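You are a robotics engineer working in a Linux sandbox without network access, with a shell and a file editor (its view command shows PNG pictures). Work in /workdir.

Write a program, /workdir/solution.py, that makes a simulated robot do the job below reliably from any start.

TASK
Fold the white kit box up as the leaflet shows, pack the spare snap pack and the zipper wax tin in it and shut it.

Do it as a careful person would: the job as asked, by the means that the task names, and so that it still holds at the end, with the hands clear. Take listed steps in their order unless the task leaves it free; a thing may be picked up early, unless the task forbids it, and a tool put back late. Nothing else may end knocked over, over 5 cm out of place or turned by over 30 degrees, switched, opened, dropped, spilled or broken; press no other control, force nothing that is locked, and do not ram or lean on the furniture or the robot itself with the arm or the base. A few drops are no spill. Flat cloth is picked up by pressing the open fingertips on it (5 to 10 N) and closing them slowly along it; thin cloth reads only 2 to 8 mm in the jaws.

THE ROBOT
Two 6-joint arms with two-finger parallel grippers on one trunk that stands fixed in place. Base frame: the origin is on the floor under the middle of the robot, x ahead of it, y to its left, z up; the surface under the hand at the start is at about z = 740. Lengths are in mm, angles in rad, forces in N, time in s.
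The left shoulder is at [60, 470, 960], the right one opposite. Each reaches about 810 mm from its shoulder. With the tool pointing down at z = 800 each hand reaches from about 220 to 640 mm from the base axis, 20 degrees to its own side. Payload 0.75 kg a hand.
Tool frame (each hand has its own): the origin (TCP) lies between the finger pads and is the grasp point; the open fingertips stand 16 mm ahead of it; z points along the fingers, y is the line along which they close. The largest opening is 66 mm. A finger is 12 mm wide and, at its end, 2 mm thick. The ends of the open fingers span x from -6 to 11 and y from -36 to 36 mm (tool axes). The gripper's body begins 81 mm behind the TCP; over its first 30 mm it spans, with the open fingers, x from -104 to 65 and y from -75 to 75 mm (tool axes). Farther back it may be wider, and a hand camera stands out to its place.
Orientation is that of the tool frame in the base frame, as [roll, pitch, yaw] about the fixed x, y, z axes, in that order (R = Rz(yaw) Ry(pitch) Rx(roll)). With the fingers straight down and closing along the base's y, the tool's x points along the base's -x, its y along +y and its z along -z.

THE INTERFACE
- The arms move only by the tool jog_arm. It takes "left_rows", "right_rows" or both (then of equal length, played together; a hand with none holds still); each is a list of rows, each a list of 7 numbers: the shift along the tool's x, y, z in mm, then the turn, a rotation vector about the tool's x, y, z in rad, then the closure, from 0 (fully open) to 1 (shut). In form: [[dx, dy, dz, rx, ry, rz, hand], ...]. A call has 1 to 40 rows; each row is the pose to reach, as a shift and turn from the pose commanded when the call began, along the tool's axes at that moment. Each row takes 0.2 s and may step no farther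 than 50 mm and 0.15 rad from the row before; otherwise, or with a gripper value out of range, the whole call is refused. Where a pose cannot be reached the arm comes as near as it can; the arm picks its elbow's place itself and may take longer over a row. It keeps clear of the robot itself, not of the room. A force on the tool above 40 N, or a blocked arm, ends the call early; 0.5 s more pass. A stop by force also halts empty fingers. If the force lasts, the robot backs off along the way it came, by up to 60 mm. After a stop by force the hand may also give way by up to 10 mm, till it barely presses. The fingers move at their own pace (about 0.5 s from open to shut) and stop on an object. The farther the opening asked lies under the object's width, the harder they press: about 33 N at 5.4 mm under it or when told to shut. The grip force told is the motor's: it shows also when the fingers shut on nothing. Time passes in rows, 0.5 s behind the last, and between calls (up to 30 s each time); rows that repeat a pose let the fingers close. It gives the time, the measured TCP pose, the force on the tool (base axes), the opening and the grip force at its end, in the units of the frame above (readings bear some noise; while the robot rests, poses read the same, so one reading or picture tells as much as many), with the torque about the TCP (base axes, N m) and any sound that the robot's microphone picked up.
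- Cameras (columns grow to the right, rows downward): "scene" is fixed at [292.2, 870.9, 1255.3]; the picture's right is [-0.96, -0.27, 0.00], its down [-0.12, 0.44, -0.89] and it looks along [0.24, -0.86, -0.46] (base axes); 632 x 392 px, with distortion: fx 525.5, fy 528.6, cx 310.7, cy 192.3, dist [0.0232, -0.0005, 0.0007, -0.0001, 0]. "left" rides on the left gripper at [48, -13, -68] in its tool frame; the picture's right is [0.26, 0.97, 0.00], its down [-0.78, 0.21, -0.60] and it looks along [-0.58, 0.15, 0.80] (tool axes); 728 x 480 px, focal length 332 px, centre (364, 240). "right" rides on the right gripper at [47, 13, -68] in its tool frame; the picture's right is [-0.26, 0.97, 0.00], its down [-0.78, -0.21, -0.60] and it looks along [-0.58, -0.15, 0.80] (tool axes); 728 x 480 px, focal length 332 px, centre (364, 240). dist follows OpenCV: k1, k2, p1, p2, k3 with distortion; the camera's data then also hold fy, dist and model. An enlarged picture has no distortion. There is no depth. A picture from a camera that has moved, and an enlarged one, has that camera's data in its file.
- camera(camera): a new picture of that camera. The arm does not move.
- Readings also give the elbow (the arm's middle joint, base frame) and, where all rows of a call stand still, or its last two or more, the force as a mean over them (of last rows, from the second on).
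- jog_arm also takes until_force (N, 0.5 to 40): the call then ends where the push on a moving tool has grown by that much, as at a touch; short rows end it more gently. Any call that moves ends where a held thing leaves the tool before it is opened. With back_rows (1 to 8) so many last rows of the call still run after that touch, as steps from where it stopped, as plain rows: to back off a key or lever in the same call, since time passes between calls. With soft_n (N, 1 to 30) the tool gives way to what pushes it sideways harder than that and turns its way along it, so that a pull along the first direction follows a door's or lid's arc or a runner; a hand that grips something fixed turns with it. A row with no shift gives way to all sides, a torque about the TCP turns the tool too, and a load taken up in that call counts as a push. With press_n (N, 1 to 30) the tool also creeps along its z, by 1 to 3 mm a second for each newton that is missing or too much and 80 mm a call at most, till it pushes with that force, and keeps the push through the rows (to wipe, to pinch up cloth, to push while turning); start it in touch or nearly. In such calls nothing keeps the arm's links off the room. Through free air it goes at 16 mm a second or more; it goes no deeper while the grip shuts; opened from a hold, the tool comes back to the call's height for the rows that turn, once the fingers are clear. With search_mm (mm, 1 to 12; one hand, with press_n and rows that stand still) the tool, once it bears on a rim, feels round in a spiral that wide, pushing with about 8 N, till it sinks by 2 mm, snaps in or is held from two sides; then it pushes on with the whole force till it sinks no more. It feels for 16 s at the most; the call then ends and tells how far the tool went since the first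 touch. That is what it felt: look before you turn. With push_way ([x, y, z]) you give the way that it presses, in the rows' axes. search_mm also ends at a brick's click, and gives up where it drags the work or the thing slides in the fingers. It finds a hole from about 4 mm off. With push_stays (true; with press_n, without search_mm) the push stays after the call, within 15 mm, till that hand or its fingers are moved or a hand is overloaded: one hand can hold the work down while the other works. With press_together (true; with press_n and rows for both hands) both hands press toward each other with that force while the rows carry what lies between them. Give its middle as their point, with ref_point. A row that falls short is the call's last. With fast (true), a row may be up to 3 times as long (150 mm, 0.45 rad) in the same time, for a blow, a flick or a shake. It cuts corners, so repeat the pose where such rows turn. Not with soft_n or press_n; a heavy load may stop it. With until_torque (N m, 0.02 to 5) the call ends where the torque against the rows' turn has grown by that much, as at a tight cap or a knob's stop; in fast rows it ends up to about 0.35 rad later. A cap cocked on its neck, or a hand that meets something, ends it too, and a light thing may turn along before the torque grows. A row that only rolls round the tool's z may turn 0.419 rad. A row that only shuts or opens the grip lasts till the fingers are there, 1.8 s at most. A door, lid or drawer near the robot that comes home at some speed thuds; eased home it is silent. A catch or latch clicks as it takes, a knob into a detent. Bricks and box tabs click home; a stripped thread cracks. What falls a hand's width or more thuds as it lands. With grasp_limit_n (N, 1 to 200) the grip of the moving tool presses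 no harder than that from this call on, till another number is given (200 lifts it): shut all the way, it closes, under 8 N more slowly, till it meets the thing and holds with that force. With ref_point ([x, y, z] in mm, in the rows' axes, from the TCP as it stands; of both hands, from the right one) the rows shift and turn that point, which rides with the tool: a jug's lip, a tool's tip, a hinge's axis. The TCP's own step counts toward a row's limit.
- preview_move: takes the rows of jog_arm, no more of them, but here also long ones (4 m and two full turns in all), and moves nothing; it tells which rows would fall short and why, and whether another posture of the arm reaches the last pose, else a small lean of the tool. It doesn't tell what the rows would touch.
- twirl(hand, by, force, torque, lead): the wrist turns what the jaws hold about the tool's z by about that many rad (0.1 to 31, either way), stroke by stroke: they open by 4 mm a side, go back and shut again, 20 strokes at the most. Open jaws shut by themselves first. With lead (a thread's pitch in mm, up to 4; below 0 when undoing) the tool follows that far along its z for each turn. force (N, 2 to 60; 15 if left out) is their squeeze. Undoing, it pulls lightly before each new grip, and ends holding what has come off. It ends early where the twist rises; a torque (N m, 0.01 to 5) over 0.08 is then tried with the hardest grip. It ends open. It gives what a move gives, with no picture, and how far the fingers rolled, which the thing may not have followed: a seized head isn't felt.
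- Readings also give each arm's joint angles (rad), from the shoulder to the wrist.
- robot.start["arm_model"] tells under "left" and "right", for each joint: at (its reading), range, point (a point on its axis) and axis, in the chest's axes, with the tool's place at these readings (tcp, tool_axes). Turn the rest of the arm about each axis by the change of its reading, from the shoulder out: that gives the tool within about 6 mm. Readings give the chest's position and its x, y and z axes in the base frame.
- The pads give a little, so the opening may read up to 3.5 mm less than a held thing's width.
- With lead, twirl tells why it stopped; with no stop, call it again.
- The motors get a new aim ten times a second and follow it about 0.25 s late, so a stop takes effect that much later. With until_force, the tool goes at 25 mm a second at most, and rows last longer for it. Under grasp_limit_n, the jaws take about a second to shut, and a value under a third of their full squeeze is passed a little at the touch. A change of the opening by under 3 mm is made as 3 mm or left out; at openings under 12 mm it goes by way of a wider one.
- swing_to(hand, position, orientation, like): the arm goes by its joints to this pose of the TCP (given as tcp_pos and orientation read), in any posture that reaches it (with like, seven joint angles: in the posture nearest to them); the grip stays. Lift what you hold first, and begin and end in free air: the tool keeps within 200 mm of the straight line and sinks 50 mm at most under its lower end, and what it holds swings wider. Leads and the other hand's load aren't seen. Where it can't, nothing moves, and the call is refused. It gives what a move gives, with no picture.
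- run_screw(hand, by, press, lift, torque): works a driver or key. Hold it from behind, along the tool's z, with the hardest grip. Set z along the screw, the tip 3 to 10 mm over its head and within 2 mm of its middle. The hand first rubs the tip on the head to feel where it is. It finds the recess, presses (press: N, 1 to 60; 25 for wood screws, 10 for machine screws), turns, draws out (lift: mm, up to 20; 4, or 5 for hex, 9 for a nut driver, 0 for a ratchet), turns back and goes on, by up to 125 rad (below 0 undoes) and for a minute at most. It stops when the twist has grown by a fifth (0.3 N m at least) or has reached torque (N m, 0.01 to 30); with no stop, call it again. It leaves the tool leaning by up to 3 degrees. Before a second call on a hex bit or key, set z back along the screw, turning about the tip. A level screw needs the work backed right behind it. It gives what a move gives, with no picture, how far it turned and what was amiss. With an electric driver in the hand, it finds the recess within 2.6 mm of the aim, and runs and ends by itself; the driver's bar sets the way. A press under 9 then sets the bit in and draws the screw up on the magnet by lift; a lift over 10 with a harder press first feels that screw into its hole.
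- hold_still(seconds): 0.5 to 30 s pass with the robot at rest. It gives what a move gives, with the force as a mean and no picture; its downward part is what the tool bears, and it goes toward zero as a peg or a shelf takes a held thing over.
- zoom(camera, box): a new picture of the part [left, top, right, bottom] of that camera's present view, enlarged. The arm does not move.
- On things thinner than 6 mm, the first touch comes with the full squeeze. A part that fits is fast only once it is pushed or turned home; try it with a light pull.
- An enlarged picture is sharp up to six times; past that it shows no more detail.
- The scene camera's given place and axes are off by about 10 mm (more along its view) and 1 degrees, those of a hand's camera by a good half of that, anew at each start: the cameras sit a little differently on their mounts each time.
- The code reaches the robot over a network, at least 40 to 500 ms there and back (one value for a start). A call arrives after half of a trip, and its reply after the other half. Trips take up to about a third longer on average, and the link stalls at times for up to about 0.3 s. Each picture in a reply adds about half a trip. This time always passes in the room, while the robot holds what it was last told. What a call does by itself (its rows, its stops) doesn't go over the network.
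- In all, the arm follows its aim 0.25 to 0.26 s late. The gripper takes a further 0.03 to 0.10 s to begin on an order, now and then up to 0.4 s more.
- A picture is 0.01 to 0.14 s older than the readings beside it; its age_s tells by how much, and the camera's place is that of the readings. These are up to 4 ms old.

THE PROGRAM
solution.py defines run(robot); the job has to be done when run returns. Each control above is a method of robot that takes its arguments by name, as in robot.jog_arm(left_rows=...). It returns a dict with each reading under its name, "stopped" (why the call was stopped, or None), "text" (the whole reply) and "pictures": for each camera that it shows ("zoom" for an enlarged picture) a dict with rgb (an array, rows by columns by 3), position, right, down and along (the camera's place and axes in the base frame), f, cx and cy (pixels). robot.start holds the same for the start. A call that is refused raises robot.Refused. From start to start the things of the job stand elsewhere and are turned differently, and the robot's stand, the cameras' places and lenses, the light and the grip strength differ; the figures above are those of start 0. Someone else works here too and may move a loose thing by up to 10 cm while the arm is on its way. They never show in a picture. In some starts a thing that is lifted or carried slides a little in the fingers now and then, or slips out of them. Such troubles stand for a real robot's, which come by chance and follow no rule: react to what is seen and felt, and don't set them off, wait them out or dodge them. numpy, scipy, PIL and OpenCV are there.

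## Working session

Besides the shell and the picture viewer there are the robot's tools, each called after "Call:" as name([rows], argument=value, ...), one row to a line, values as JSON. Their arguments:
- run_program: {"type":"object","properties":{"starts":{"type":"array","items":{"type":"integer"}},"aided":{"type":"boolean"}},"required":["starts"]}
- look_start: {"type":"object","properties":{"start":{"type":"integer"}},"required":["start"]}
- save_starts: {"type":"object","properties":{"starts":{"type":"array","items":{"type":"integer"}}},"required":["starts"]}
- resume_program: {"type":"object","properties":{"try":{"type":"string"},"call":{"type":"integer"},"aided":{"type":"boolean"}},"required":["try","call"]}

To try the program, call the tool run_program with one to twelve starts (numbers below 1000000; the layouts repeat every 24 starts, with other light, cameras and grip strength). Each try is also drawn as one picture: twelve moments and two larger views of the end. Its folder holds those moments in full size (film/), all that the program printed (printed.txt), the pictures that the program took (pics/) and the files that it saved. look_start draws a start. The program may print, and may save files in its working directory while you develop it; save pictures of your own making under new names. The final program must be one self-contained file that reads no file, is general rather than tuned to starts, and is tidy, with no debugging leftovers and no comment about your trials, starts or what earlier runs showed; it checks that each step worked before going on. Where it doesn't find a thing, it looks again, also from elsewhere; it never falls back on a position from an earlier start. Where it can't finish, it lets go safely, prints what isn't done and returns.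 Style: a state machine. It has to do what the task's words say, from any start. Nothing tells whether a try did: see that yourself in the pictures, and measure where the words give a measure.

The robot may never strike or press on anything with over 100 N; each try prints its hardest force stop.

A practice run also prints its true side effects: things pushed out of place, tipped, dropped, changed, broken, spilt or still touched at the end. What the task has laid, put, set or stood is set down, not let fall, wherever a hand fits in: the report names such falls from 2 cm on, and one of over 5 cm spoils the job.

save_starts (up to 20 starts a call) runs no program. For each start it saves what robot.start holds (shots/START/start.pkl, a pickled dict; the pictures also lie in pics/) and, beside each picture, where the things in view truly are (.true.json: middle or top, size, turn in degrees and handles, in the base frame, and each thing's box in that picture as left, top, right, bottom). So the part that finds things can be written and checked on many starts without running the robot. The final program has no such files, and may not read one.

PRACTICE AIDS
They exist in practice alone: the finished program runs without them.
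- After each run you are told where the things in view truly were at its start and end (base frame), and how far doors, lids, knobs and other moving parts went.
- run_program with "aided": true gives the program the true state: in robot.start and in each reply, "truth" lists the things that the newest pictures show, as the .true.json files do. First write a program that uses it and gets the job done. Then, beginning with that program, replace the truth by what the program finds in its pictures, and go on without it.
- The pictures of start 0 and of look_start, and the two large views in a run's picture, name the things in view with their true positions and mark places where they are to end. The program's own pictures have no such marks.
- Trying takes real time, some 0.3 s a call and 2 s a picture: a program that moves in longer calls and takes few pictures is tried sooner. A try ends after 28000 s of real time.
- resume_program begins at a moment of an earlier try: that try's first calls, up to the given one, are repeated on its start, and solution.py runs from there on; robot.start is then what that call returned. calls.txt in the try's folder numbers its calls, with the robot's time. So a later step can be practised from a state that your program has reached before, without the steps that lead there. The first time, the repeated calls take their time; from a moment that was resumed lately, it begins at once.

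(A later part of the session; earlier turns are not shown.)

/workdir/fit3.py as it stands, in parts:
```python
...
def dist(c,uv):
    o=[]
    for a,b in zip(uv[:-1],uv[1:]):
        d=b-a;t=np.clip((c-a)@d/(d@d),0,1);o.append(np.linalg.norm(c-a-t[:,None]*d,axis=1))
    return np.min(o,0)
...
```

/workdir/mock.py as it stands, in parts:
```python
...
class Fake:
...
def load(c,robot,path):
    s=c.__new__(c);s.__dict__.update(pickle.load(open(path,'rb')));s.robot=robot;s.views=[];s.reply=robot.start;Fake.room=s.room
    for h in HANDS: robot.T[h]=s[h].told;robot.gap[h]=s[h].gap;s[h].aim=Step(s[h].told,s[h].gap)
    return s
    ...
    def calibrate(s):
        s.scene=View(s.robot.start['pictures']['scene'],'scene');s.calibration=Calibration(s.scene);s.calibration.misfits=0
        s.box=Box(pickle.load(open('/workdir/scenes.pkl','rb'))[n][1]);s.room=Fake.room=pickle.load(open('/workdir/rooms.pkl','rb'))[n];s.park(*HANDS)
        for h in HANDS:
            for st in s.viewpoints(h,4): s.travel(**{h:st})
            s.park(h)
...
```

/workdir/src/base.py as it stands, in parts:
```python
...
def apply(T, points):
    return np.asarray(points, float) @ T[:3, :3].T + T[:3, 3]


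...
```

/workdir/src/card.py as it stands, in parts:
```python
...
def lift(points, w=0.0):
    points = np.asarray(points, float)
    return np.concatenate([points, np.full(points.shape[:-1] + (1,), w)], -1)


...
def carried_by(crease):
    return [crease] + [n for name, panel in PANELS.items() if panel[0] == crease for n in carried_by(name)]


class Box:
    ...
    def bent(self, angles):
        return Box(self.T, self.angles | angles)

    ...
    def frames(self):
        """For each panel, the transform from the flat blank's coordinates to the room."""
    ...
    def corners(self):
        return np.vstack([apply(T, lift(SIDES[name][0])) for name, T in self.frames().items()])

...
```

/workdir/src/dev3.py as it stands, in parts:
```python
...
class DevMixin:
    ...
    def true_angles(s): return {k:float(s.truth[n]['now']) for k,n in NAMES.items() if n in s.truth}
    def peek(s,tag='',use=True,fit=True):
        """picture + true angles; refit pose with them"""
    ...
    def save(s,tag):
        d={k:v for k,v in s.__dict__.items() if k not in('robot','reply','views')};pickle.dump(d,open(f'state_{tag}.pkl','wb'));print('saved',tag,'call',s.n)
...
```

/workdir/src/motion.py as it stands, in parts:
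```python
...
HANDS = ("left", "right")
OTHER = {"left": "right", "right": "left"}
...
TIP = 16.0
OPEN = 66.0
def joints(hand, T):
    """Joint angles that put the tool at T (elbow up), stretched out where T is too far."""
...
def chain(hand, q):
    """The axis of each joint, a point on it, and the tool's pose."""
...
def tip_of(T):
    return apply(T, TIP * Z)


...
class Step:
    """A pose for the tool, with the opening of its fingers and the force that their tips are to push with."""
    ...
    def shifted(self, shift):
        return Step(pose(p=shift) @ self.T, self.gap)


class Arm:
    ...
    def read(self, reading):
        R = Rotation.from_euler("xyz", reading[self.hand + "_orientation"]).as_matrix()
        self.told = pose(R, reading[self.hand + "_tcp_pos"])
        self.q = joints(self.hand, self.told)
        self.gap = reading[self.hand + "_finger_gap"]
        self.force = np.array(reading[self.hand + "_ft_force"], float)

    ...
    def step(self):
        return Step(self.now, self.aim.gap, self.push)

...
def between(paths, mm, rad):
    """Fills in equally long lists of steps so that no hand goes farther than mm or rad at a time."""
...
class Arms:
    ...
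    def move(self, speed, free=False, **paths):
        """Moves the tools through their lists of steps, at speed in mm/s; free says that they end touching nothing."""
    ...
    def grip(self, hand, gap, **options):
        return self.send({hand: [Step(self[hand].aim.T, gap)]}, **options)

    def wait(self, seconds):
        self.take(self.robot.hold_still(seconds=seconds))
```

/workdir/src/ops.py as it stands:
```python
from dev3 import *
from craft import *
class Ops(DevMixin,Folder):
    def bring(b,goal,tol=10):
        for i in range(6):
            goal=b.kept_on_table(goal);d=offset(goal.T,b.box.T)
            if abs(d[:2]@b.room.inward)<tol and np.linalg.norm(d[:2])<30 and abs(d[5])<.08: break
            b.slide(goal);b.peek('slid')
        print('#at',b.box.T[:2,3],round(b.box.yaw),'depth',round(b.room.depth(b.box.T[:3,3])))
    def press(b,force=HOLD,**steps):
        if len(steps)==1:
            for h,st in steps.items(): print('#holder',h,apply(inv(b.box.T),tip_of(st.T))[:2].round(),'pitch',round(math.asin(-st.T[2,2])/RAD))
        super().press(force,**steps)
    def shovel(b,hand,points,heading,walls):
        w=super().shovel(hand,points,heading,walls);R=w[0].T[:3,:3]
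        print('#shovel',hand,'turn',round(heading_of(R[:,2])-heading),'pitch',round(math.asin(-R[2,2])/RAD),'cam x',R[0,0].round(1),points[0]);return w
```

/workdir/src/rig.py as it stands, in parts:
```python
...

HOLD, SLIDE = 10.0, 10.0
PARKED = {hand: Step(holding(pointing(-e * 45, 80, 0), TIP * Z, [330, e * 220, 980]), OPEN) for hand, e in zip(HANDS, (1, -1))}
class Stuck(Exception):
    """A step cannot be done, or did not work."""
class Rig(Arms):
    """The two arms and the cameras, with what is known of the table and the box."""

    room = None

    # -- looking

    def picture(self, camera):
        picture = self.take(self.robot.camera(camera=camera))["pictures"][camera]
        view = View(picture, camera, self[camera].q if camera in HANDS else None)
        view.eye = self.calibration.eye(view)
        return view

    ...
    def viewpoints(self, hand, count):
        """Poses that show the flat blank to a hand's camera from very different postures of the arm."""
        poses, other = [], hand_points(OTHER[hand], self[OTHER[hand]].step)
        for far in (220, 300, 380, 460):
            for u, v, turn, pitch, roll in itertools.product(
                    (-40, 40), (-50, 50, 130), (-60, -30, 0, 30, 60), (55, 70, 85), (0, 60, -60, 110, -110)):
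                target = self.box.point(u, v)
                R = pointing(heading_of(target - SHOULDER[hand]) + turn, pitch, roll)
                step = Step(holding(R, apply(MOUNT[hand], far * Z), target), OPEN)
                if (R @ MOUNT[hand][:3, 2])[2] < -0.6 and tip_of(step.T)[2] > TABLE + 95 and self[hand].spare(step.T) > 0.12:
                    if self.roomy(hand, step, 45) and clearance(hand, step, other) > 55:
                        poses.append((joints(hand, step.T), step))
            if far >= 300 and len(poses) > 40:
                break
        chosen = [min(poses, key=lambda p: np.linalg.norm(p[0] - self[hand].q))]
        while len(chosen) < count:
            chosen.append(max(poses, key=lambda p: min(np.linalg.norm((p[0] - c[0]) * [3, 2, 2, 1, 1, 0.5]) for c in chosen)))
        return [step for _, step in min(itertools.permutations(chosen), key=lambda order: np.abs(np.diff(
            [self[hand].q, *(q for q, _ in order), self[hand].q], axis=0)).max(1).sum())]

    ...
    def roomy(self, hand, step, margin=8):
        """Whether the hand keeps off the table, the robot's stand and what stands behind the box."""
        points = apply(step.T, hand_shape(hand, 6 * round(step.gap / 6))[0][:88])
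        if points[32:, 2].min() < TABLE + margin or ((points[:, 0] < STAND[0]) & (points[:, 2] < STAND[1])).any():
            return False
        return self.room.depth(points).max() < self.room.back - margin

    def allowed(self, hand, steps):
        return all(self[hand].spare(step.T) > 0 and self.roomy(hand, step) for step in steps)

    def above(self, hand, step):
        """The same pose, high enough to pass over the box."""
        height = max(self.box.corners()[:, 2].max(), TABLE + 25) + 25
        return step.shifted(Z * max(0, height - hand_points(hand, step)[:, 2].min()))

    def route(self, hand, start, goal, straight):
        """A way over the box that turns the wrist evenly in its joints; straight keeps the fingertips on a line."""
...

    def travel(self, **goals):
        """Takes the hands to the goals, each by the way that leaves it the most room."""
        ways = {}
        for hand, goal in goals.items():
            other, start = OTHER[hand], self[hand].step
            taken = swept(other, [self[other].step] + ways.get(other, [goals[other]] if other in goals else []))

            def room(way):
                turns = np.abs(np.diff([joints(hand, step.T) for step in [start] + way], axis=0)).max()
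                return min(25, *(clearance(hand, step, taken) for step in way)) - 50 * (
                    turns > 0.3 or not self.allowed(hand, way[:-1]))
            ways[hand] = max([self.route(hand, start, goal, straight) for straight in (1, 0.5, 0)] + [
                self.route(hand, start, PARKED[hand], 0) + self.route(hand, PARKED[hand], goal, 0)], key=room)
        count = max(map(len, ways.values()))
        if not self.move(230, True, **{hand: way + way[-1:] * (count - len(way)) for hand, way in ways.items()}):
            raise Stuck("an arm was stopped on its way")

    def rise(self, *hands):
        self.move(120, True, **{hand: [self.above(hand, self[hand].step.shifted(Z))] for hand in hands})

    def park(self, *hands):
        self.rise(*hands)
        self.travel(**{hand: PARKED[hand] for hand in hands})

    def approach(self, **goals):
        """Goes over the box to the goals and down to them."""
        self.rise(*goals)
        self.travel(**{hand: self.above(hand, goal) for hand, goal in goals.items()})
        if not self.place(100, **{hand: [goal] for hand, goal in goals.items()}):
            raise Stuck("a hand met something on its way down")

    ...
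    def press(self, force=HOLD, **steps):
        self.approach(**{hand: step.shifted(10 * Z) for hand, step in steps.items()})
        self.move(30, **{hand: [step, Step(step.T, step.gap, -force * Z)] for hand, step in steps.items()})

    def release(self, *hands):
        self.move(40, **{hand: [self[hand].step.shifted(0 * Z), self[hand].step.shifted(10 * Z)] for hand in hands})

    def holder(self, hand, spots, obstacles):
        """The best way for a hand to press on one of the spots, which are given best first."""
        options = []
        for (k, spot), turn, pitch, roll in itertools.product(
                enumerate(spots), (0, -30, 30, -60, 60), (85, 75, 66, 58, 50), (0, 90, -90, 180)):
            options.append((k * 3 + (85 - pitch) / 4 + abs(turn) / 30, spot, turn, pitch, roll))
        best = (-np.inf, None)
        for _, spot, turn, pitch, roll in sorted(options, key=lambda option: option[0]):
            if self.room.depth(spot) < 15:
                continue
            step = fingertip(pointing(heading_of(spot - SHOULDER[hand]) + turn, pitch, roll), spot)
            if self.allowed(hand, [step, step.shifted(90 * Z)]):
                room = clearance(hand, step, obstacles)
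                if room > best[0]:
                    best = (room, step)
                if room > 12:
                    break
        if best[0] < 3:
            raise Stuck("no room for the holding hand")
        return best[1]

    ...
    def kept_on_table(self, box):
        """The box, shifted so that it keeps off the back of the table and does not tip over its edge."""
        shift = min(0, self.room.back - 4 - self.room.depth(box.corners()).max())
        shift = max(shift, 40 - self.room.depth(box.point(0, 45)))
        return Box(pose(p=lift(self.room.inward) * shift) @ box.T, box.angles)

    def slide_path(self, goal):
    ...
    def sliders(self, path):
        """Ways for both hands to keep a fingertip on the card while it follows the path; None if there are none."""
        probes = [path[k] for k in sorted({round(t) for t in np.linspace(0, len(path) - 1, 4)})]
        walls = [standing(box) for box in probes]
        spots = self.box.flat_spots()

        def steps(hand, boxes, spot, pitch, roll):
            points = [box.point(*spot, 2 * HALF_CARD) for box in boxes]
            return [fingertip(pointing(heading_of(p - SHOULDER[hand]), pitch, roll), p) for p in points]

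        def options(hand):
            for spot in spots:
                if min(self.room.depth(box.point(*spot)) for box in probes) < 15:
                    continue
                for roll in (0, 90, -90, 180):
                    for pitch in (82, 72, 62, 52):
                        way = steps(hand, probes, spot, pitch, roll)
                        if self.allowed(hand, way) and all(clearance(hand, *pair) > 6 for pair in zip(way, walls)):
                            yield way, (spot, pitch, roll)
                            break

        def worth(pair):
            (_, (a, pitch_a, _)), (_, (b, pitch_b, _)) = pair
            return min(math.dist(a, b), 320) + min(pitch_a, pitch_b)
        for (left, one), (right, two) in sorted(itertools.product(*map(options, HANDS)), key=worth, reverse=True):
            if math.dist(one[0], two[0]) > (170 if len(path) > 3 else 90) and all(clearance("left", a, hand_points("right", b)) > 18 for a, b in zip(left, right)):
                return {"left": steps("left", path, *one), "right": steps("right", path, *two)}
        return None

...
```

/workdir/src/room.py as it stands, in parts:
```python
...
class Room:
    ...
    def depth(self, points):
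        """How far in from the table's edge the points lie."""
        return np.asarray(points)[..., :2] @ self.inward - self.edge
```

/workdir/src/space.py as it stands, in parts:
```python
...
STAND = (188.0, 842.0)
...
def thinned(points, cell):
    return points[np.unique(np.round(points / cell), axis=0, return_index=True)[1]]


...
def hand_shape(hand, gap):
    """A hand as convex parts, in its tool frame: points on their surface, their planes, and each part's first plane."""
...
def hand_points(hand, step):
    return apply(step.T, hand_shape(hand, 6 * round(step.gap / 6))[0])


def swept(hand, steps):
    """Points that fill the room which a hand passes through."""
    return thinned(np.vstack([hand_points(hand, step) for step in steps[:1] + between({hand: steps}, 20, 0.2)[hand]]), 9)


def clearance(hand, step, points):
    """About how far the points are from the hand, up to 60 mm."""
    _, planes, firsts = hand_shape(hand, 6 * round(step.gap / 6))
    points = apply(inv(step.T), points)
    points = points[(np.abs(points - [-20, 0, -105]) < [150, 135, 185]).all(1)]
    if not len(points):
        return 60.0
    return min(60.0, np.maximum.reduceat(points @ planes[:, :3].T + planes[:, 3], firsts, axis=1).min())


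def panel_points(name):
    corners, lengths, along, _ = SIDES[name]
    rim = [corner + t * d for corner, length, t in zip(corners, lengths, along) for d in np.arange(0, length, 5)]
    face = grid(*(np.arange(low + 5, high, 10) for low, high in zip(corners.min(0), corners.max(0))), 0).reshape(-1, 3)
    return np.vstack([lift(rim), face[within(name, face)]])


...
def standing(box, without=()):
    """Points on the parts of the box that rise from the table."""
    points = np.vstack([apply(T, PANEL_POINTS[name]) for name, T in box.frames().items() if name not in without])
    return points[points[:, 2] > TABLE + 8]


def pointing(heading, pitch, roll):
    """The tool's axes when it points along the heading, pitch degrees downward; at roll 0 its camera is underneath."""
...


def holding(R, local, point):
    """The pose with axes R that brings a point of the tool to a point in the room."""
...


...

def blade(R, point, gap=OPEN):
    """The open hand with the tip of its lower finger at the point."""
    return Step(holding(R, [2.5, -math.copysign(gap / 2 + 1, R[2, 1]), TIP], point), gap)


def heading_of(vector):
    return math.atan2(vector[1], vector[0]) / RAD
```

```bash
cd /workdir && python - <<'E'
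s=open('src/space.py').read()
a=s.index("def swept(");b=s.index("def clearance(")
s=s[:a]+s[b:]
s=s.replace("def panel_points(",'''def arm_line(hand, step):
    """Points on the middle line of the forearm and the wrist."""
    _, points, T = chain(hand, joints(hand, step.T))
    return np.vstack([np.linspace(points[2], points[4], 10), np.linspace(points[4], apply(T, -110 * Z), 4)])


class Sweep:
    """The room that an arm passes through, and other points for the other arm to keep away from."""

    def __init__(self, hand, steps, *others):
        self.hand = OTHER[hand]
        steps = steps[:1] + between({hand: steps}, 20, 0.2)[hand]
        self.points = np.vstack([thinned(np.vstack([hand_points(hand, step) for step in steps]), 9), *others])
        self.line = thinned(np.vstack([arm_line(hand, step) for step in steps]), 15)

    def leaves(self, step):
        """The room that is left to the other arm at a step."""
        apart = np.linalg.norm(arm_line(self.hand, step)[:, None] - self.line, axis=-1).min()
        return min(apart - 100, clearance(self.hand, step, self.points))


def panel_points(''')
a=s.index("def blade(");b=s.index("def heading_of")
s=s[:a]+'''def blade(R, point, behind, gap=OPEN):
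    """The open hand with the tip of one finger at the point: the one that lies toward behind."""
    return Step(holding(R, [2.5, math.copysign(gap / 2 + 1, R[:, 1] @ behind), TIP], point), gap)


'''+s[b:]
open('src/space.py','w').write(s)
s=open('src/rig.py').read()
s=s.replace("poses, other = [], hand_points(OTHER[hand], self[OTHER[hand]].step)","poses, other = [], Sweep(OTHER[hand], [self[OTHER[hand]].step])")
s=s.replace("clearance(hand, step, other) > 55","other.leaves(step) > 50")
s=s.replace("taken = swept(other,","taken = Sweep(other,").replace("*(clearance(hand, step, taken) for step in way)","*map(taken.leaves, way)")
s=s.replace("def holder(self, hand, spots, obstacles):","def holder(self, hand, spots, taken):").replace("room = clearance(hand, step, obstacles)","room = min(taken.leaves(step), taken.leaves(step.shifted(30 * Z)) + 60)")
s=s.replace("room = min(taken.leaves(step), taken.leaves(step.shifted(30 * Z)) + 60)","room = taken.leaves(step)")
s=s.replace("""            if math.dist(one[0], two[0]) > (170 if len(path) > 3 else 90) and all(clearance("left", a, hand_points("right", b)) > 18 for a, b in zip(left, right)):
""","""            if math.dist(one[0], two[0]) > (170 if len(path) > 3 else 90) and all(
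                    Sweep("left", [a]).leaves(b) > 18 for a, b in zip(left[::-1], right[::-1])):
""")
s=s.replace("""            return False
        return self.room.depth(points).max() < self.room.back - margin
""","""            return False
        if points[:, 2].min() < TABLE - 2:
            fingers = apply(step.T, np.linspace(inv_points[:32].reshape(2, 4, 4, 3)[:, 0], inv_points[:32].reshape(2, 4, 4, 3)[:, 1], 25))
            if self.room.depth(fingers[fingers[..., 2] < TABLE + 1]).max() > -6:
                return False
        return self.room.depth(points).max() < self.room.back - margin and clearance(hand, step, self.obstacles) > margin
""").replace("""        points = apply(step.T, hand_shape(hand, 6 * round(step.gap / 6))[0][:88])
""","""        corners = hand_shape(hand, 6 * round(step.gap / 6))[0][:88]
        points = apply(step.T, corners)
""").replace("""            fingers = apply(step.T, np.linspace(inv_points[:32].reshape(2, 4, 4, 3)[:, 0], inv_points[:32].reshape(2, 4, 4, 3)[:, 1], 25))
""","""            tips, roots = points[:32].reshape(2, 4, 4, 3).swapaxes(0, 1)[:2]
            fingers = np.linspace(tips, roots, 25)
""").replace("""        corners = hand_shape(hand, 6 * round(step.gap / 6))[0][:88]
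        points = apply(step.T, corners)
""","""        points = apply(step.T, hand_shape(hand, 6 * round(step.gap / 6))[0][:88])
""").replace("    room = None\n","    obstacles = np.empty((0, 3))\n")
s=s.replace("""        shift = min(0, self.room.back - 4 - self.room.depth(box.corners()).max())
        shift = max(shift, 40 - self.room.depth(box.point(0, 45)))
""","""        corners = box.corners()
        shift = min(0, self.room.back - 8 - self.room.depth(corners).max())
        shift = max(shift, 35 - self.room.depth(box.point(0, 45)),
                    (STAND[0] - 3 - corners[corners[:, 2] > TABLE + 30, 0].min(initial=1e3)) / self.room.inward[0])
""")
open('src/rig.py','w').write(s)
E
cat > src/craft.py <<'E'
from rig import *
# ---8<---
# ---------------------------------------------------------------- folding

WALL = 55.0


def ramp(x, *pairs):
    return float(np.interp(x, *zip(*pairs)))


class Crease:
    """A level crease. Points are given from a place on it: so far out from it, and so high above it."""

    def __init__(self, box, name, along=0.0):
        parent, point, axis, _ = PANELS[name]
        T = box.frames()[parent]
        self.axis = T[:3, :2] @ axis
        self.out = np.cross(Z, self.axis)
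        self.along = T[:3, :2] @ np.abs(axis)
        self.centre = apply(T, lift(point)) + along * self.along

    def at(self, out, height, along=0.0):
        return self.centre + out * self.out + height * Z + along * self.along

    def around(self, radius, angle, behind=2.5, along=0.0):
        """A point behind the panel when that stands at the angle."""
        cosine, sine = math.cos(angle * RAD), math.sin(angle * RAD)
        return self.at(radius * cosine + behind * sine, radius * sine - behind * cosine, along)

    def hand(self):
        """The hand on whose side the panel lies."""
        return "left" if self.out[1] > 0 else "right"


class Folder(Rig):
    """Folds the creases of the box, one hand holding it down while the other works."""

    def station(self, depth, turn, across=0.0):
        """The box with its middle so deep on the table, turned against the edge, and so far to the left."""
        inward = self.room.inward
        left = np.array([-inward[1], inward[0]])
        ahead = (self.room.edge + depth) * inward
        middle = ahead + left * (across - ahead[1] / left[1])
        return Box.at(*middle, heading_of(inward) + turn, self.box.angles)

    def choose(self, hand, ways, walls, room=4):
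        """The first of the ways that the hand can go without touching the walls."""
        for way in ways:
            if self.allowed(hand, way + [self.above(hand, way[0]), self.above(hand, way[-1])]):
                if all(clearance(hand, step, walls) > room for step in way):
                    return way
        raise Stuck(f"the {hand} hand finds no room")

    def hold(self, hand, spots, way, boxes):
        """Presses the box down with a hand, out of the way of the other one and of the panels as they move."""
        worker = OTHER[hand]
        taken = Sweep(worker, [self.above(worker, way[0])] + way + [self.above(worker, way[-1])],
                      *(standing(box) for box in [self.box] + boxes))
        self.press(**{hand: self.holder(hand, [self.box.point(u, v, 2 * HALF_CARD) for u, v in spots], taken)})

    def let_go(self, hand):
        """Lifts the working hand and then the holding one, and takes both out of view."""
        self.rise(hand)
        self.release(OTHER[hand])
        self.park(*HANDS)

    def shovels(self, crease, length, angles, middle):
        """Ways to get a finger under a panel where it overhangs the table, and to turn it through the angles."""
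        slope = self.room.inward @ crease.along[:2]
        for turn, overhang, pitch, roll in itertools.product(
                (0, 12, -12, 24, -24, 36, -36, 48, -48), (22, 18, 15), (55, 48, 41), (90, -90)):
            along = -(self.room.depth(crease.at(length - 6, 0)) + overhang) / slope
            points = [crease.at(length + out, height, along) for out, height in ((10, 14), (10, -6), (-10, -6))]
            points += [crease.around(length - 12, angle, ramp(angle, (10, 5), (40, 2.5)), ramp(angle, (25, along), (70, middle)))
                       for angle in angles]
            R = pointing(heading_of(-crease.out) + turn, pitch, roll)
            yield [blade(R, point, crease.out) for point in points]

    def pushes(self, crease, length, angles, alongs, leans=(15, 5, 25, -5)):
        """Ways for a steep finger to take up a panel that is off the table already, and turn it through the angles."""
        points = [crease.at(length + 9, 22), crease.at(length + 7, 4)]
        for angle in angles:
            rim = crease.around(length, angle) - 14 * Z
            share = ramp(angle, (60, 0), (90, 1))
            points.append((1 - share) * rim + share * crease.around(length - 13, angle))
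        for tilt, along, lean, roll in itertools.product((0, 12, -12, 24, -24), alongs, leans, (90, -90)):
            R = rot(crease.out * tilt * RAD) @ pointing(heading_of(-crease.out), 90 - lean, roll)
            yield [blade(R, point + along * crease.along, crease.out) for point in points]

    def turn_up(self, name, hand, ways, top, seconds, spots):
        """Folds a crease by one of the ways, and keeps it there for a while so that it sets."""
        way = self.choose(hand, ways, standing(self.box, carried_by(name)))
        self.hold(OTHER[hand], spots, way, [self.box.bent({name: angle}) for angle in np.linspace(0, top, 7)])
        self.approach(**{hand: way[0]})
        if not (self.move(30, **{hand: way[1:4]}) and self.move(60, **{hand: way[4:]})):
            raise Stuck("a finger was stopped")
        self.wait(seconds)
        rest = (0.5 + 0.095 * (1 - math.exp(-seconds / 3.5))) * (top - 8)
        back = Crease(self.box, name).out * 25
        self.move(80, True, **{hand: way[:-1 - max(2, round((top - rest + 15) / 7)):-1]})
        self.move(80, True, **{hand: [self[hand].step.shifted(back + 10 * Z)]})
        self.box = self.box.bent({name: rest})
        self.let_go(hand)

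    def floor_spots(self, away):
        """Places on the floor for the holding finger, those farthest along a direction on the card first."""
        spots = [(u, v) for u in (-45, -22, 0, 22, 45) for v in (-35, -12, 12, 35)]
        return sorted(spots, key=lambda spot: abs(np.dot(spot, away) - 25) + 0.2 * math.hypot(*spot))

    def raise_side(self, s, top):
        side = ("side", s)
        crease = Crease(self.box, side)
        angles = np.linspace(10, top, round(top / 7))
        self.turn_up(side, crease.hand(), self.shovels(crease, WALL, angles, -25), top, 6 if top > 90 else 0.5, self.floor_spots((-s, 0)))

    def finish_side(self, s, hand):
        side = ("side", s)
        ways = self.pushes(Crease(self.box, side), WALL, np.linspace(45, 136, 14), (45, 25) if hand == "left" else (-45, -25))
        self.turn_up(side, hand, ways, 136, 6, self.floor_spots((-s * 0.5, -1 if hand == "left" else 1)))

    def ear_sweeps(self, s, w):
        """Ways to sweep an ear round with one finger, the other staying outside the wall, and to pinch the two."""
        stages = [(-31, -31, 36), (-28, 10, 36), (-26, 28, 22), (-24, 30, 0), (-22, 22, -20), (-16, 14, -28)]
        for tilt, lean, flip in itertools.product((0, 10, -10, 20, -20), (0, 8, -8), (90, -90)):
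            R = self.box.T[:3, :3] @ rot(X * tilt * RAD) @ rot(Y * lean * RAD) @ pointing(0, 90, flip)
            yield [Step(holding(R, [2.5, 0, -17], self.box.point(s * (86.5 - (outer + inner) / 2), w * (63.2 + beyond), 54)),
                        inner - outer) for outer, inner, beyond in stages]

    def fold_ear(self, s, w):
        ear, hand = ("ear", s, w), "left" if self.box.T[1, 1] * w > 0 else "right"
        way = self.choose(hand, self.ear_sweeps(s, w), standing(self.box, [("side", s), ear]))
        self.hold(OTHER[hand], self.floor_spots((-s * 0.5, -w)), way, [self.box.bent({ear: 90})])
        self.approach(**{hand: way[0]})
        self.move(50, **{hand: way[1:]})
        self.ear_probe(hand, ear)
        self.move(60, **{hand: [Step(way[-1].T, 12.0)]})
        self.ear_probe(hand, ear)
        self.grip(hand, 0, grasp_limit_n=8)
        self.ear_probe(hand, ear)
        self.wait(1)
        self.grip(hand, 40, grasp_limit_n=200)
        self.box = self.box.bent({ear: 90})
        self.let_go(hand)

    # -- moving the box by a wall

    def carry(self, goal, walls):
        """Pinches one of the walls, given as place and normal on the card, and drags the box to the goal."""
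        path = self.slide_path(goal)
        options = []
        for (k, (spot, normal, names)), hand, tilt, flip in itertools.product(
                enumerate(walls), HANDS, (0, 15, -15, 30, -30), (90, -90)):
            grasp = holding(rot(lift(normal) * tilt * RAD) @ pointing(heading_of(normal), 90, flip), [2.5, 0, TIP], lift(spot, 27))
            way = [Step(box.T @ grasp, 44.0) for box in path]
            spare = min(self[hand].spare(step.T) for step in way)
            turns = np.abs(np.diff([joints(hand, step.T) for step in way], axis=0)).max()
            if turns < 0.5 and self.allowed(hand, way + [self.above(hand, way[0]), self.above(hand, way[-1])]):
                if clearance(hand, way[0], standing(self.box, names)) > 4:
                    options.append((min(spare, 0.3) - abs(tilt) / 150 - k / 50, hand, way))
        if not options:
            raise Stuck("no hand can take the box there")
        _, hand, way = max(options, key=lambda option: option[0])
        self.approach(**{hand: way[0]})
        self.grip(hand, 0)
        self.move(90, **{hand: [Step(step.shifted(3 * Z).T, 0.0) for step in way] + [Step(way[-1].T, 0.0)]})
        self.grip(hand, 44)
        self.box = path[-1]
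        self.park(hand)

    def side_grasps(self, *sides):
        return [((s * 88, v), (1, 0), [("side", s)]) for v in (25, 0) for s in sides]
E
python - <<'E'
s=open('/workdir/src/ops.py').read()
s=s[:s.index("    def shovel")]+'''    def choose(b,hand,ways,walls,room=4):
        w=super().choose(hand,ways,walls,room);R=w[0].T[:3,:3]
        print('#way',hand,'heading',round(heading_of(R[:,2])),'pitch',round(math.asin(-R[2,2])/RAD),'cam',R[:,0],tip_of(w[0].T).round());return w
    def ear_probe(b,hand,ear):
        b.picture(hand);A=b.true_angles();print('   ear',A[ear],'side',A['side',ear[1]],'gap',b[hand].gap,b[hand].force)
'''
open('/workdir/src/ops.py','w').write(s)
E
cat > solution.py <<'E'
import sys; sys.path.insert(0,'/workdir/src')
from ops import *
def run(robot):
    b=Ops(robot);b.calibrate();b.peek();b.save('cal')
    b.bring(b.station(max(38,309-b.room.edge),-90,50),5);b.save('A')
    b.raise_side(1,136);b.peek()
    b.raise_side(-1,52);b.peek();b.save('S')
    b.carry(b.station(392-b.room.edge,0,0),b.side_grasps(1));b.peek('carried')
    b.finish_side(-1,'left');b.peek();b.save('B')
    for w in (1,-1):
        for s in (1,-1): b.fold_ear(s,w);b.peek()
    b.save('E')
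E
python mock.py 15 20 12
```

```text
WARN call 24 {'hands': np.float64(-2.8)} ['bring', 'slide', 'park', 'travel', 'move']
#at [309.  50.] -90 depth 45
#way right heading 126 pitch 55 cam [-0.8 -0.6 -0. ] [227. -77. 775.]
#holder left [-19. -12.] pitch 66
#way left heading -126 pitch 55 cam [-0.8  0.6 -0. ] [227. 177. 775.]
#holder right [ 23. -10.] pitch 85
#way left heading 0 pitch 85 cam [-0.  1. -0.] [275.  43. 766.]
#holder right [ 25. -11.] pitch 50
#way left heading 0 pitch 82 cam [ 0.  1. -0.] [514.  97. 761.]
#holder right [-19. -12.] pitch 66
#way left heading 0 pitch 90 cam [ 0.  1. -0.] [274.  97. 761.]
#holder right [21. -9.] pitch 75
#way right heading 0 pitch 82 cam [ 0.  1. -0.] [ 514. -102.  761.]
#holder left [-19.  12.] pitch 66Traceback (most recent call last):
  File "/workdir/mock.py", line 61, in <module>
    try: runpy.run_path('/workdir/solution.py')['run'](F);P(n,'ok',F.n,'calls',round(F.t),'s; cpu',round(time.time()-t))
         ~~~~~~~~~~~~~~~~~~~~~~~~~~~~~~~~~~~~~~~~~~~~~^^^
  File "/workdir/solution.py", line 11, in run
    for s in (1,-1): b.fold_ear(s,w);b.peek()
                     ~~~~~~~~~~^^^^^
  File "/workdir/src/craft.py", line 136, in fold_ear
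    self.ear_probe(hand, ear)
    ~~~~~~~~~~~~~~^^^^^^^^^^^
  File "/workdir/src/ops.py", line 18, in ear_probe
    b.picture(hand);A=b.true_angles();print('   ear',A[ear],'side',A['side',ear[1]],'gap',b[hand].gap,b[hand].force)
                                                     ~^^^^^
KeyError: ('ear', 1, -1)
```

```bash
cd /workdir && python - <<'E'
s=open('src/rig.py').read()
a=s.index("    def travel(");b=s.index("    def rise(")
s=s[:a]+'''    def best_route(self, hand, goal, others):
        """The way to the goal that leaves the most room to the other arm at its given steps, and that room."""
        start, taken = self[hand].step, Sweep(OTHER[hand], others)

        def room(way):
            turns = np.abs(np.diff([joints(hand, step.T) for step in [start] + way], axis=0)).max()
            return min(25, *map(taken.leaves, way)) - 50 * (turns > 0.3 or not self.allowed(hand, way[:-1]))
        best = (-np.inf, None)
        for straight in (1, 0.5, 0, None):
            way = (self.route(hand, start, goal, straight) if straight is not None else
                   self.route(hand, start, PARKED[hand], 0) + self.route(hand, PARKED[hand], goal, 0))
            best = max(best, (room(way), way), key=lambda option: option[0])
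            if best[0] >= 25:
                break
        return best

    def travel(self, **goals):
        """Takes the hands to the goals, together if they have the room, else one after the other."""
        plans = {}
        for first in goals:
            second = OTHER[first]
            room, way = self.best_route(first, goals[first], [self[second].step])
            if second not in goals:
                plans[room] = [{first: way}]
                continue
            more, last = self.best_route(second, goals[second], [self[first].step] + way)
            if min(room, more) > 15:
                plans = {room: [{first: way, second: last}]}
                break
            more, last = self.best_route(second, goals[second], [goals[first]])
            plans[min(room, more)] = [{first: way}, {second: last}]
        for ways in plans[max(plans)]:
            count = max(map(len, ways.values()))
            if not self.move(230, True, **{hand: way + way[-1:] * (count - len(way)) for hand, way in ways.items()}):
                raise Stuck("an arm was stopped on its way")

'''+s[b:]
open('src/rig.py','w').write(s)
s=open('src/ops.py').read().replace("A[ear],'side',A['side',ear[1]]","A.get(ear),'side',A.get(('side',ear[1]))");open('src/ops.py','w').write(s)
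E
python mock.py 15 20 12 | grep -v '^#'
```

```text
15 ok 170 calls 346 s; cpu 8
20 ok 169 calls 339 s; cpu 6
12 STUCK the right hand finds no room
```

Call:
run_program(starts=[15], aided=true)

```text
start 15: the program crashed; ended at 173 s after 81 calls; force stops 0; side effects: none; picture: runs/039_start15/film.png
truly, at the start (base frame, mm): white kit box middle [457.0, 19.0, 741.0], turned 12.0 degrees; spare snap pack middle [515.0, -270.0, 749.0], turned -14.0 degrees; white kit box inside top [457.0, 21.0, 743.0], turned 12.0 degrees; zipper wax tin middle [335.0, -247.0, 749.0], turned 66.0 degrees; white kit box left back ear middle [326.0, 86.0, 741.0], turned to 0.0 degrees (shut 90.0, open 0.0); white kit box left side middle [345.0, -4.0, 741.0], turned to 0.0 degrees (shut 90.0, open 0.0); white kit box left lid wing middle [318.0, 180.0, 741.0], turned to 0.0 degrees (shut 90.0, open 0.0); white kit box left front ear middle [365.0, -95.0, 741.0], turned to -0.0 degrees (shut 90.0, open 0.0); white kit box back wall middle [437.0, 112.0, 741.0], turned to -0.0 degrees (shut 90.0, open 0.0); white kit box lid middle [419.0, 199.0, 741.0], turned to 0.0 degrees (shut 90.0, open 0.0); white kit box front wall middle [476.0, -73.0, 741.0], turned to -0.0 degrees (shut 90.0, open 0.0); white kit box wall top middle [483.0, -103.0, 741.0], turned to -0.0 degrees (shut 90.0, open 0.0); white kit box inner wall middle [489.0, -133.0, 741.0], turned to -0.0 degrees (shut 90.0, open 0.0); white kit box lid flap middle [401.0, 281.0, 741.0], turned to 0.0 degrees (shut 90.0, open 0.0); white kit box right back ear middle [549.0, 134.0, 741.0], turned to 0.0 degrees (shut 90.0, open 0.0); white kit box right side middle [569.0, 43.0, 741.0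], turned to 0.0 degrees (shut 90.0, open 0.0)
truly, at the end (base frame, mm): white kit box middle [318.0, 58.0, 742.0], turned -75.0 degrees; spare snap pack middle [515.0, -270.0, 749.0], turned -14.0 degrees; white kit box inside top [320.0, 59.0, 743.0], turned -75.0 degrees; zipper wax tin middle [335.0, -247.0, 749.0], turned 66.0 degrees; white kit box left back ear middle [377.0, 193.0, 742.0], turned to 0.1 degrees (shut 90.0, open 0.0); white kit box left side middle [288.0, 168.0, 742.0], turned to 0.0 degrees (shut 90.0, open 0.0); white kit box right front ear middle [254.0, -57.0, 768.0], turned to 0.8 degrees (shut 90.0, open 0.0); white kit box left lid wing middle [471.0, 206.0, 742.0], turned to 0.0 degrees (shut 90.0, open 0.0); white kit box right side middle [343.0, -33.0, 768.0], turned to 72.8 degrees (shut 90.0, open 0.0); white kit box left front ear middle [199.0, 143.0, 742.0], turned to 0.0 degrees (shut 90.0, open 0.0); white kit box back wall middle [409.0, 83.0, 741.0], turned to -0.0 degrees (shut 90.0, open 0.0); white kit box lid middle [495.0, 107.0, 741.0], turned to 0.0 degrees (shut 90.0, open 0.0); white kit box right back ear middle [433.0, -8.0, 768.0], turned to 0.1 degrees (shut 90.0, open 0.0); white kit box front wall middle [227.0, 33.0, 742.0], turned to 0.0 degrees (shut 90.0, open 0.0); white kit box wall top middle [198.0, 25.0, 742.0], turned to -0.0 degrees (shut 90.0, open 0.0); white kit box inner wall middle [168.0, 17.0, 742.0], turned to 0.0 degrees (shut 90.0, open 0.0)
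truly, parts that move: white kit box left back ear turns from 90 (shut) to 0 (open) degrees: 0 at the start, 0 to 0.1 on the way, 0.1 at the end; white kit box left side turns from 90 (shut) to 0 (open) degrees: 0 at the start, 0 to 0 on the way, 0 at the end; white kit box left lid wing turns from 90 (shut) to 0 (open) degrees: 0 at the start, 0 to 0.2 on the way, 0 at the end; white kit box left front ear turns from 90 (shut) to 0 (open) degrees: -0 at the start, -0 to -0 on the way, 0 at the end; white kit box back wall turns from 90 (shut) to 0 (open) degrees: -0 at the start, -0 to -0 on the way, -0 at the end; white kit box lid turns from 90 (shut) to 0 (open) degrees: 0 at the start, 0 to 0 on the way, 0 at the end; white kit box front wall turns from 90 (shut) to 0 (open) degrees: -0 at the start, -0.1 to -0 on the way, 0 at the end; white kit box wall top turns from 90 (shut) to 0 (open) degrees: -0 at the start, -0 to -0 on the way, -0 at the end
 #24 t=67  moved [ 0.  -0.1  0. ] fit 0.94 tilt 0
saved cal call 24
  searched 0.0684931506849315 0.8846153846153846
slid #38 t=92  moved [ 47.9 -54.4  31.7] fit 0.88 tilt 0
slid #49 t=110  moved [ 18.6 -28.3  10.2] fit 0.81 tilt 0
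slid #60 t=125  moved [ 2.3 -8.9  3.5] fit 0.77 tilt 0
#at [311.3  41.1] -87 depth 50
saved A call 60
#way right heading 129 pitch 55 cam [-0.8 -0.6 -0. ] [225. -92. 775.]
#holder left [-20. -11.] pitch 66
 #81 t=173 s+=73 moved [ 9.3 16.  11.3] fit 0.79 tilt 0
Traceback (most recent call last):
  File "solution.py", line 7, in run
    b.raise_side(-1,52);b.peek();b.save('S')
    ~~~~~~~~~~~~^^^^^^^
  File "/workdir/src/craft.py", line 115, in raise_side
    self.turn_up(side, crease.hand(), self.shovels(crease, WALL, angles, -25), top, 6 if top > 90 else 0.5, self.floor_spots((-s, 0)))
    ~~~~~~~~~~~~^^^^^^^^^^^^^^^^^^^^^^^^^^^^^^^^^^^^^^^^^^^^^^^^^^^^^^^^^^^^^^^^^^^^^^^^^^^^^^^^^^^^^^^^^^^^^^^^^^^^^^^^^^^^^^^^^^^^^^
  File "/workdir/src/craft.py", line 93, in turn_up
    way = self.choose(hand, ways, standing(self.box, carried_by(name)))
  File "/workdir/src/ops.py", line 15, in choose
    w=super().choose(hand,ways,walls,room);R=w[0].T[:3,:3]
  File "/workdir/src/craft.py", line 53, in choose
    raise Stuck(f"the {hand} hand finds no room")
rig.Stuck: the left hand finds no room
```

```bash
cd /workdir && grep -v '^#' runs/039_start15/printed.txt | cut -c1-220
```

```text
 #24 t=67  moved [ 0.  -0.1  0. ] fit 0.94 tilt 0
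saved cal call 24
  searched 0.0684931506849315 0.8846153846153846
slid #38 t=92  moved [ 47.9 -54.4  31.7] fit 0.88 tilt 0
slid #49 t=110  moved [ 18.6 -28.3  10.2] fit 0.81 tilt 0
slid #60 t=125  moved [ 2.3 -8.9  3.5] fit 0.77 tilt 0
saved A call 60
 #81 t=173 s+=73 moved [ 9.3 16.  11.3] fit 0.79 tilt 0
Traceback (most recent call last):
  File "solution.py", line 7, in run
    b.raise_side(-1,52);b.peek();b.save('S')
    ~~~~~~~~~~~~^^^^^^^
  File "/workdir/src/craft.py", line 115, in raise_side
    self.turn_up(side, crease.hand(), self.shovels(crease, WALL, angles, -25), top, 6 if top > 90 else 0.5, self.floor_spots((-s, 0)))
    ~~~~~~~~~~~~^^^^^^^^^^^^^^^^^^^^^^^^^^^^^^^^^^^^^^^^^^^^^^^^^^^^^^^^^^^^^^^^^^^^^^^^^^^^^^^^^^^^^^^^^^^^^^^^^^^^^^^^^^^^^^^^^^^^^^
  File "/workdir/src/craft.py", line 93, in turn_up
    way = self.choose(hand, ways, standing(self.box, carried_by(name)))
  File "/workdir/src/ops.py", line 15, in choose
    w=super().choose(hand,ways,walls,room);R=w[0].T[:3,:3]
  File "/workdir/src/craft.py", line 53, in choose
    raise Stuck(f"the {hand} hand finds no room")
rig.Stuck: the left hand finds no room
```

```bash
cd /workdir && python - <<'E'
s=open('src/craft.py').read()
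s=s.replace('''    def hand(self):
''','''    def facing(self, pitch, swing, flip):
        """The tool's axes with the fingers' faces along the crease, pointing down across it and by swing along it."""
        return pointing(heading_of(-self.out), pitch, flip) @ rot(Y * swing * RAD)

    def hand(self):
''')
a=s.index("        for turn, overhang, pitch, roll");b=s.index("    def pushes")
s=s[:a]+'''        for swing, pitch, overhang, flip in itertools.product((0, 10, -10, 20, -20, 30, -30), (46, 54), (22, 18), (90, -90)):
            along = -(self.room.depth(crease.at(length - 6, 0)) + overhang) / slope
            points = [crease.at(length + out, height, along) for out, height in ((10, 14), (10, -6), (1, -6), (-7, -3))]
            points += [crease.around(length - 12, angle, ramp(angle, (10, 4), (40, 2.5)), ramp(angle, (25, along), (70, middle)))
                       for angle in angles]
            yield [blade(crease.facing(pitch, swing, flip), point, crease.out) for point in points]

'''+s[b:]
s=s.replace('''        for tilt, along, lean, roll in itertools.product((0, 12, -12, 24, -24), alongs, leans, (90, -90)):
            R = rot(crease.out * tilt * RAD) @ pointing(heading_of(-crease.out), 90 - lean, roll)
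            yield [blade(R, point + along * crease.along, crease.out) for point in points]
''','''        for swing, along, pitch, flip in itertools.product((0, 12, -12, 24, -24), alongs, pitches, (90, -90)):
            yield [blade(crease.facing(pitch, swing, flip), point + along * crease.along, crease.out) for point in points]
''').replace("leans=(15, 5, 25, -5)","pitches=(65, 75, 85, 95)").replace("way[1:4]}) and self.move(60, **{hand: way[4:]","way[1:5]}) and self.move(60, **{hand: way[5:]")
open('src/craft.py','w').write(s)
s=open('src/rig.py').read().replace("HOLD, SLIDE = 10.0, 10.0","HOLD, SLIDE = 13.0, 10.0");open('src/rig.py','w').write(s)
E
cat > solution.py <<'E'
import sys; sys.path.insert(0,'/workdir/src')
from ops import *
def run(robot):
    b=Ops.load(robot,'/workdir/runs/039_start15/state_A.pkl')
    b.raise_side(1,136);b.peek()
    b.raise_side(-1,52);b.peek();b.save('S')
    b.carry(b.station(392-b.room.edge,0,0),b.side_grasps(1));b.peek('carried')
    b.finish_side(-1,'left');b.peek();b.save('B')
    for w in (1,-1):
        for s in (1,-1): b.fold_ear(s,w);b.peek()
    b.save('E')
E
python mock.py 15
```

```text
#way right heading 108 pitch 45 cam [-1.  -0.2  0.1] [242. -90. 779.]
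#holder left [-20. -10.] pitch 58
#way left heading -103 pitch 53 cam [-1.   0.   0.1] [243. 161. 775.]
#holder right [15. -8.] pitch 85
WARN call 26 {'hands': np.float64(4.6)} ['<module>', 'run', 'raise_side', 'turn_up', 'move']
#way left heading 0 pitch 85 cam [-0.  1. -0.] [275.  42. 766.]
#holder right [ 25. -11.] pitch 50
WARN call 52 {'hands': np.float64(3.2)} ['<module>', 'run', 'finish_side', 'turn_up', 'move']
#way left heading 0 pitch 82 cam [-0.  1. -0.] [514.  97. 761.]
#holder right [-19. -12.] pitch 66
#way left heading 0 pitch 90 cam [-0.  1. -0.] [274.  97. 761.]
#holder right [21. -9.] pitch 75
WARN call 99 {'hands': np.float64(-4.5)} ['fold_ear', 'let_go', 'park', 'rise', 'move']
#way right heading 0 pitch 82 cam [-0.  1. -0.] [ 514. -102.  761.]
#holder left [-19.  12.] pitch 66
#way right heading 0 pitch 90 cam [-0.  1. -0.] [ 274. -102.  761.]
#holder left [46. 14.] pitch 85
15 ok 144 calls 256 s; cpu 5
```

Call:
resume_program(try="039_start15", call=60, aided=true)

```text
start 15: the program ran to its end; ended at 421 s after 167 calls; force stops 0; side effects: none; picture: runs/040_start15/film.png
truly, at the start (base frame, mm): white kit box middle [457.0, 19.0, 741.0], turned 12.0 degrees; spare snap pack middle [515.0, -270.0, 749.0], turned -14.0 degrees; white kit box inside top [457.0, 21.0, 743.0], turned 12.0 degrees; zipper wax tin middle [335.0, -247.0, 749.0], turned 66.0 degrees; white kit box left back ear middle [326.0, 86.0, 741.0], turned to 0.0 degrees (shut 90.0, open 0.0); white kit box left side middle [345.0, -4.0, 741.0], turned to 0.0 degrees (shut 90.0, open 0.0); white kit box left lid wing middle [318.0, 180.0, 741.0], turned to 0.0 degrees (shut 90.0, open 0.0); white kit box left front ear middle [365.0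, -95.0, 741.0], turned to -0.0 degrees (shut 90.0, open 0.0); white kit box back wall middle [437.0, 112.0, 741.0], turned to -0.0 degrees (shut 90.0, open 0.0); white kit box lid middle [419.0, 199.0, 741.0], turned to 0.0 degrees (shut 90.0, open 0.0); white kit box front wall middle [476.0, -73.0, 741.0], turned to -0.0 degrees (shut 90.0, open 0.0); white kit box wall top middle [483.0, -103.0, 741.0], turned to -0.0 degrees (shut 90.0, open 0.0); white kit box inner wall middle [489.0, -133.0, 741.0], turned to -0.0 degrees (shut 90.0, open 0.0); white kit box lid flap middle [401.0, 281.0, 741.0], turned to 0.0 degrees (shut 90.0, open 0.0); white kit box right back ear middle [549.0, 134.0, 741.0], turned to 0.0 degrees (shut 90.0, open 0.0); white kit box right side middle [569.0, 43.0, 741.0], turned to 0.0 degrees (shut 90.0, open 0.0)
truly, at the end (base frame, mm): white kit box middle [393.0, 2.0, 742.0], turned 0.0 degrees; spare snap pack middle [515.0, -270.0, 749.0], turned -14.0 degrees; white kit box inside top [393.0, 3.0, 743.0], turned 0.0 degrees; zipper wax tin middle [335.0, -247.0, 749.0], turned 66.0 degrees; white kit box left lid wing middle [289.0, 187.0, 742.0], turned to 0.3 degrees (shut 90.0, open 0.0); white kit box left back ear middle [300.0, 94.0, 768.0], turned to -1.3 degrees (shut 90.0, open 0.0); white kit box left front ear middle [301.0, -91.0, 768.0], turned to 0.2 degrees (shut 90.0, open 0.0); white kit box lid middle [392.0, 185.0, 742.0], turned to -0.0 degrees (shut 90.0, open 0.0); white kit box lid flap middle [391.0, 269.0, 742.0], turned to 0.1 degrees (shut 90.0, open 0.0); white kit box inner wall middle [393.0, -154.0, 742.0], turned to 0.1 degrees (shut 90.0, open 0.0); white kit box wall top middle [393.0, -124.0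, 742.0], turned to 0.2 degrees (shut 90.0, open 0.0); white kit box back wall middle [392.0, 96.0, 742.0], turned to 0.0 degrees (shut 90.0, open 0.0); white kit box front wall middle [393.0, -93.0, 741.0], turned to 0.0 degrees (shut 90.0, open 0.0); white kit box right back ear middle [485.0, 95.0, 768.0], turned to 0.4 degrees (shut 90.0, open 0.0); white kit box right lid wing middle [494.0, 188.0, 742.0], turned to 0.1 degrees (shut 90.0, open 0.0); white kit box right front ear middle [485.0, -91.0, 768.0], turned to 0.5 degrees (shut 90.0, open 0.0)
truly, parts that move: white kit box left back ear turns from 90 (shut) to 0 (open) degrees: 0 at the start, -1.3 to 0 on the way, -1.3 at the end; white kit box left side turns from 90 (shut) to 0 (open) degrees: 0 at the start, 0 to 133.7 on the way, 78.5 at the end; white kit box left lid wing turns from 90 (shut) to 0 (open) degrees: 0 at the start, 0 to 0.4 on the way, 0.3 at the end; white kit box left front ear turns from 90 (shut) to 0 (open) degrees: -0 at the start, -1.3 to 0.2 on the way, 0.2 at the end; white kit box back wall turns from 90 (shut) to 0 (open) degrees: -0 at the start, -0.2 to -0 on the way, 0 at the end; white kit box lid turns from 90 (shut) to 0 (open) degrees: 0 at the start, 0 to 0.2 on the way, -0 at the end; white kit box front wall turns from 90 (shut) to 0 (open) degrees: -0 at the start, -0.2 to 0.8 on the way, 0 at the end; white kit box wall top turns from 90 (shut) to 0 (open) degrees: -0 at the start, -0 to 0.5 on the way, 0.2 at the end
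#way right heading 108 pitch 45 cam [-1.  -0.2  0.1] [242. -90. 779.]
#holder left [-20. -10.] pitch 58
 #79 t=164 s+=77 moved [0.5 3.9 0.5] fit 0.72 tilt 0
#way left heading -103 pitch 53 cam [-1.   0.   0.1] [243. 164. 775.]
#holder right [15. -8.] pitch 85
 #100 t=195 s-=24 s+=77 moved [-1.3 -1.6  0.3] fit 0.65 tilt 0
saved S call 100
carried #111 t=215 s-=24 s+=77 moved [ 7.1 -1.3 -1.1] fit 0.93 tilt 0
#way left heading -1 pitch 85 cam [ 0.  1. -0.] [283.  43. 766.]
#holder right [ 25. -11.] pitch 50
 #130 t=253 s-=78 s+=77 moved [-2.3 -4.   0.2] fit 0.92 tilt 0
saved B call 130
#way left heading -1 pitch 82 cam [ 0.  1. -0.] [521.  89. 761.]
#holder right [-19. -12.] pitch 66
   ear 1.4 side 117.2 gap 30.4 [-9.4 11.3  0.8]
   ear 1.4 side 109.4 gap 12.2 [ 12.4 -11.5  -2.8]
   ear 1.4 side 100.5 gap 0.0 [-2.   3.4 -3.6]
 #155 t=299 s-=78 s+=77 e++=1 moved [-7.8  2.9 -0.4] fit 0.94 tilt 0
#way left heading -1 pitch 90 cam [ 0.  1. -0.] [274.  97. 761.]
#holder right [ 25. -10.] pitch 66
   ear -1.3 side 120.7 gap 30.2 [-6.4  8.5  2.8]
   ear -1.3 side 108.3 gap 12.2 [-4.   5.2  2. ]
   ear -1.3 side 103.6 gap 0.9 [-1.4  1.   2.1]
 #180 t=332 s-=78 e--=-1 e-+=-1 s+=77 e++=1 moved [ 2.8 -5.4 -1.6] fit 0.90 tilt 0
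#way right heading -3 pitch 90 cam [ 0.1  1.  -0. ] [ 504. -115.  761.]
#holder left [-19.  12.] pitch 75
   ear 0.5 side 112.5 gap 29.9 [ -8.3 -12.2   1. ]
   ear 0.5 side 107.4 gap 11.6 [ -9.  -11.3   1.3]
   ear 0.5 side 101.3 gap 0.0 [ -9.7 -11.2   1.5]
 #204 t=376 s-=78 e--=-1 e-+=-1 s+=77 moved [-8.2  0.3 -0.5] fit 0.91 tilt 0
#way right heading -3 pitch 90 cam [ 0.1  1.  -0. ] [ 260. -102.  761.]
#holder left [21.  9.] pitch 75
   ear 0.2 side 112.6 gap 30.2 [-4.4 -7.9  1.3]
   ear 0.2 side 103.2 gap 12.2 [-3.5 -6.6  2.1]
   ear 0.2 side 98.2 gap 0.6 [-3.4 -6.3  2.2]
 #227 t=420 s-=78 e-+=-1 s+=77 moved [9.4 7.6 3.1] fit 0.94 tilt 0
saved E call 227
```

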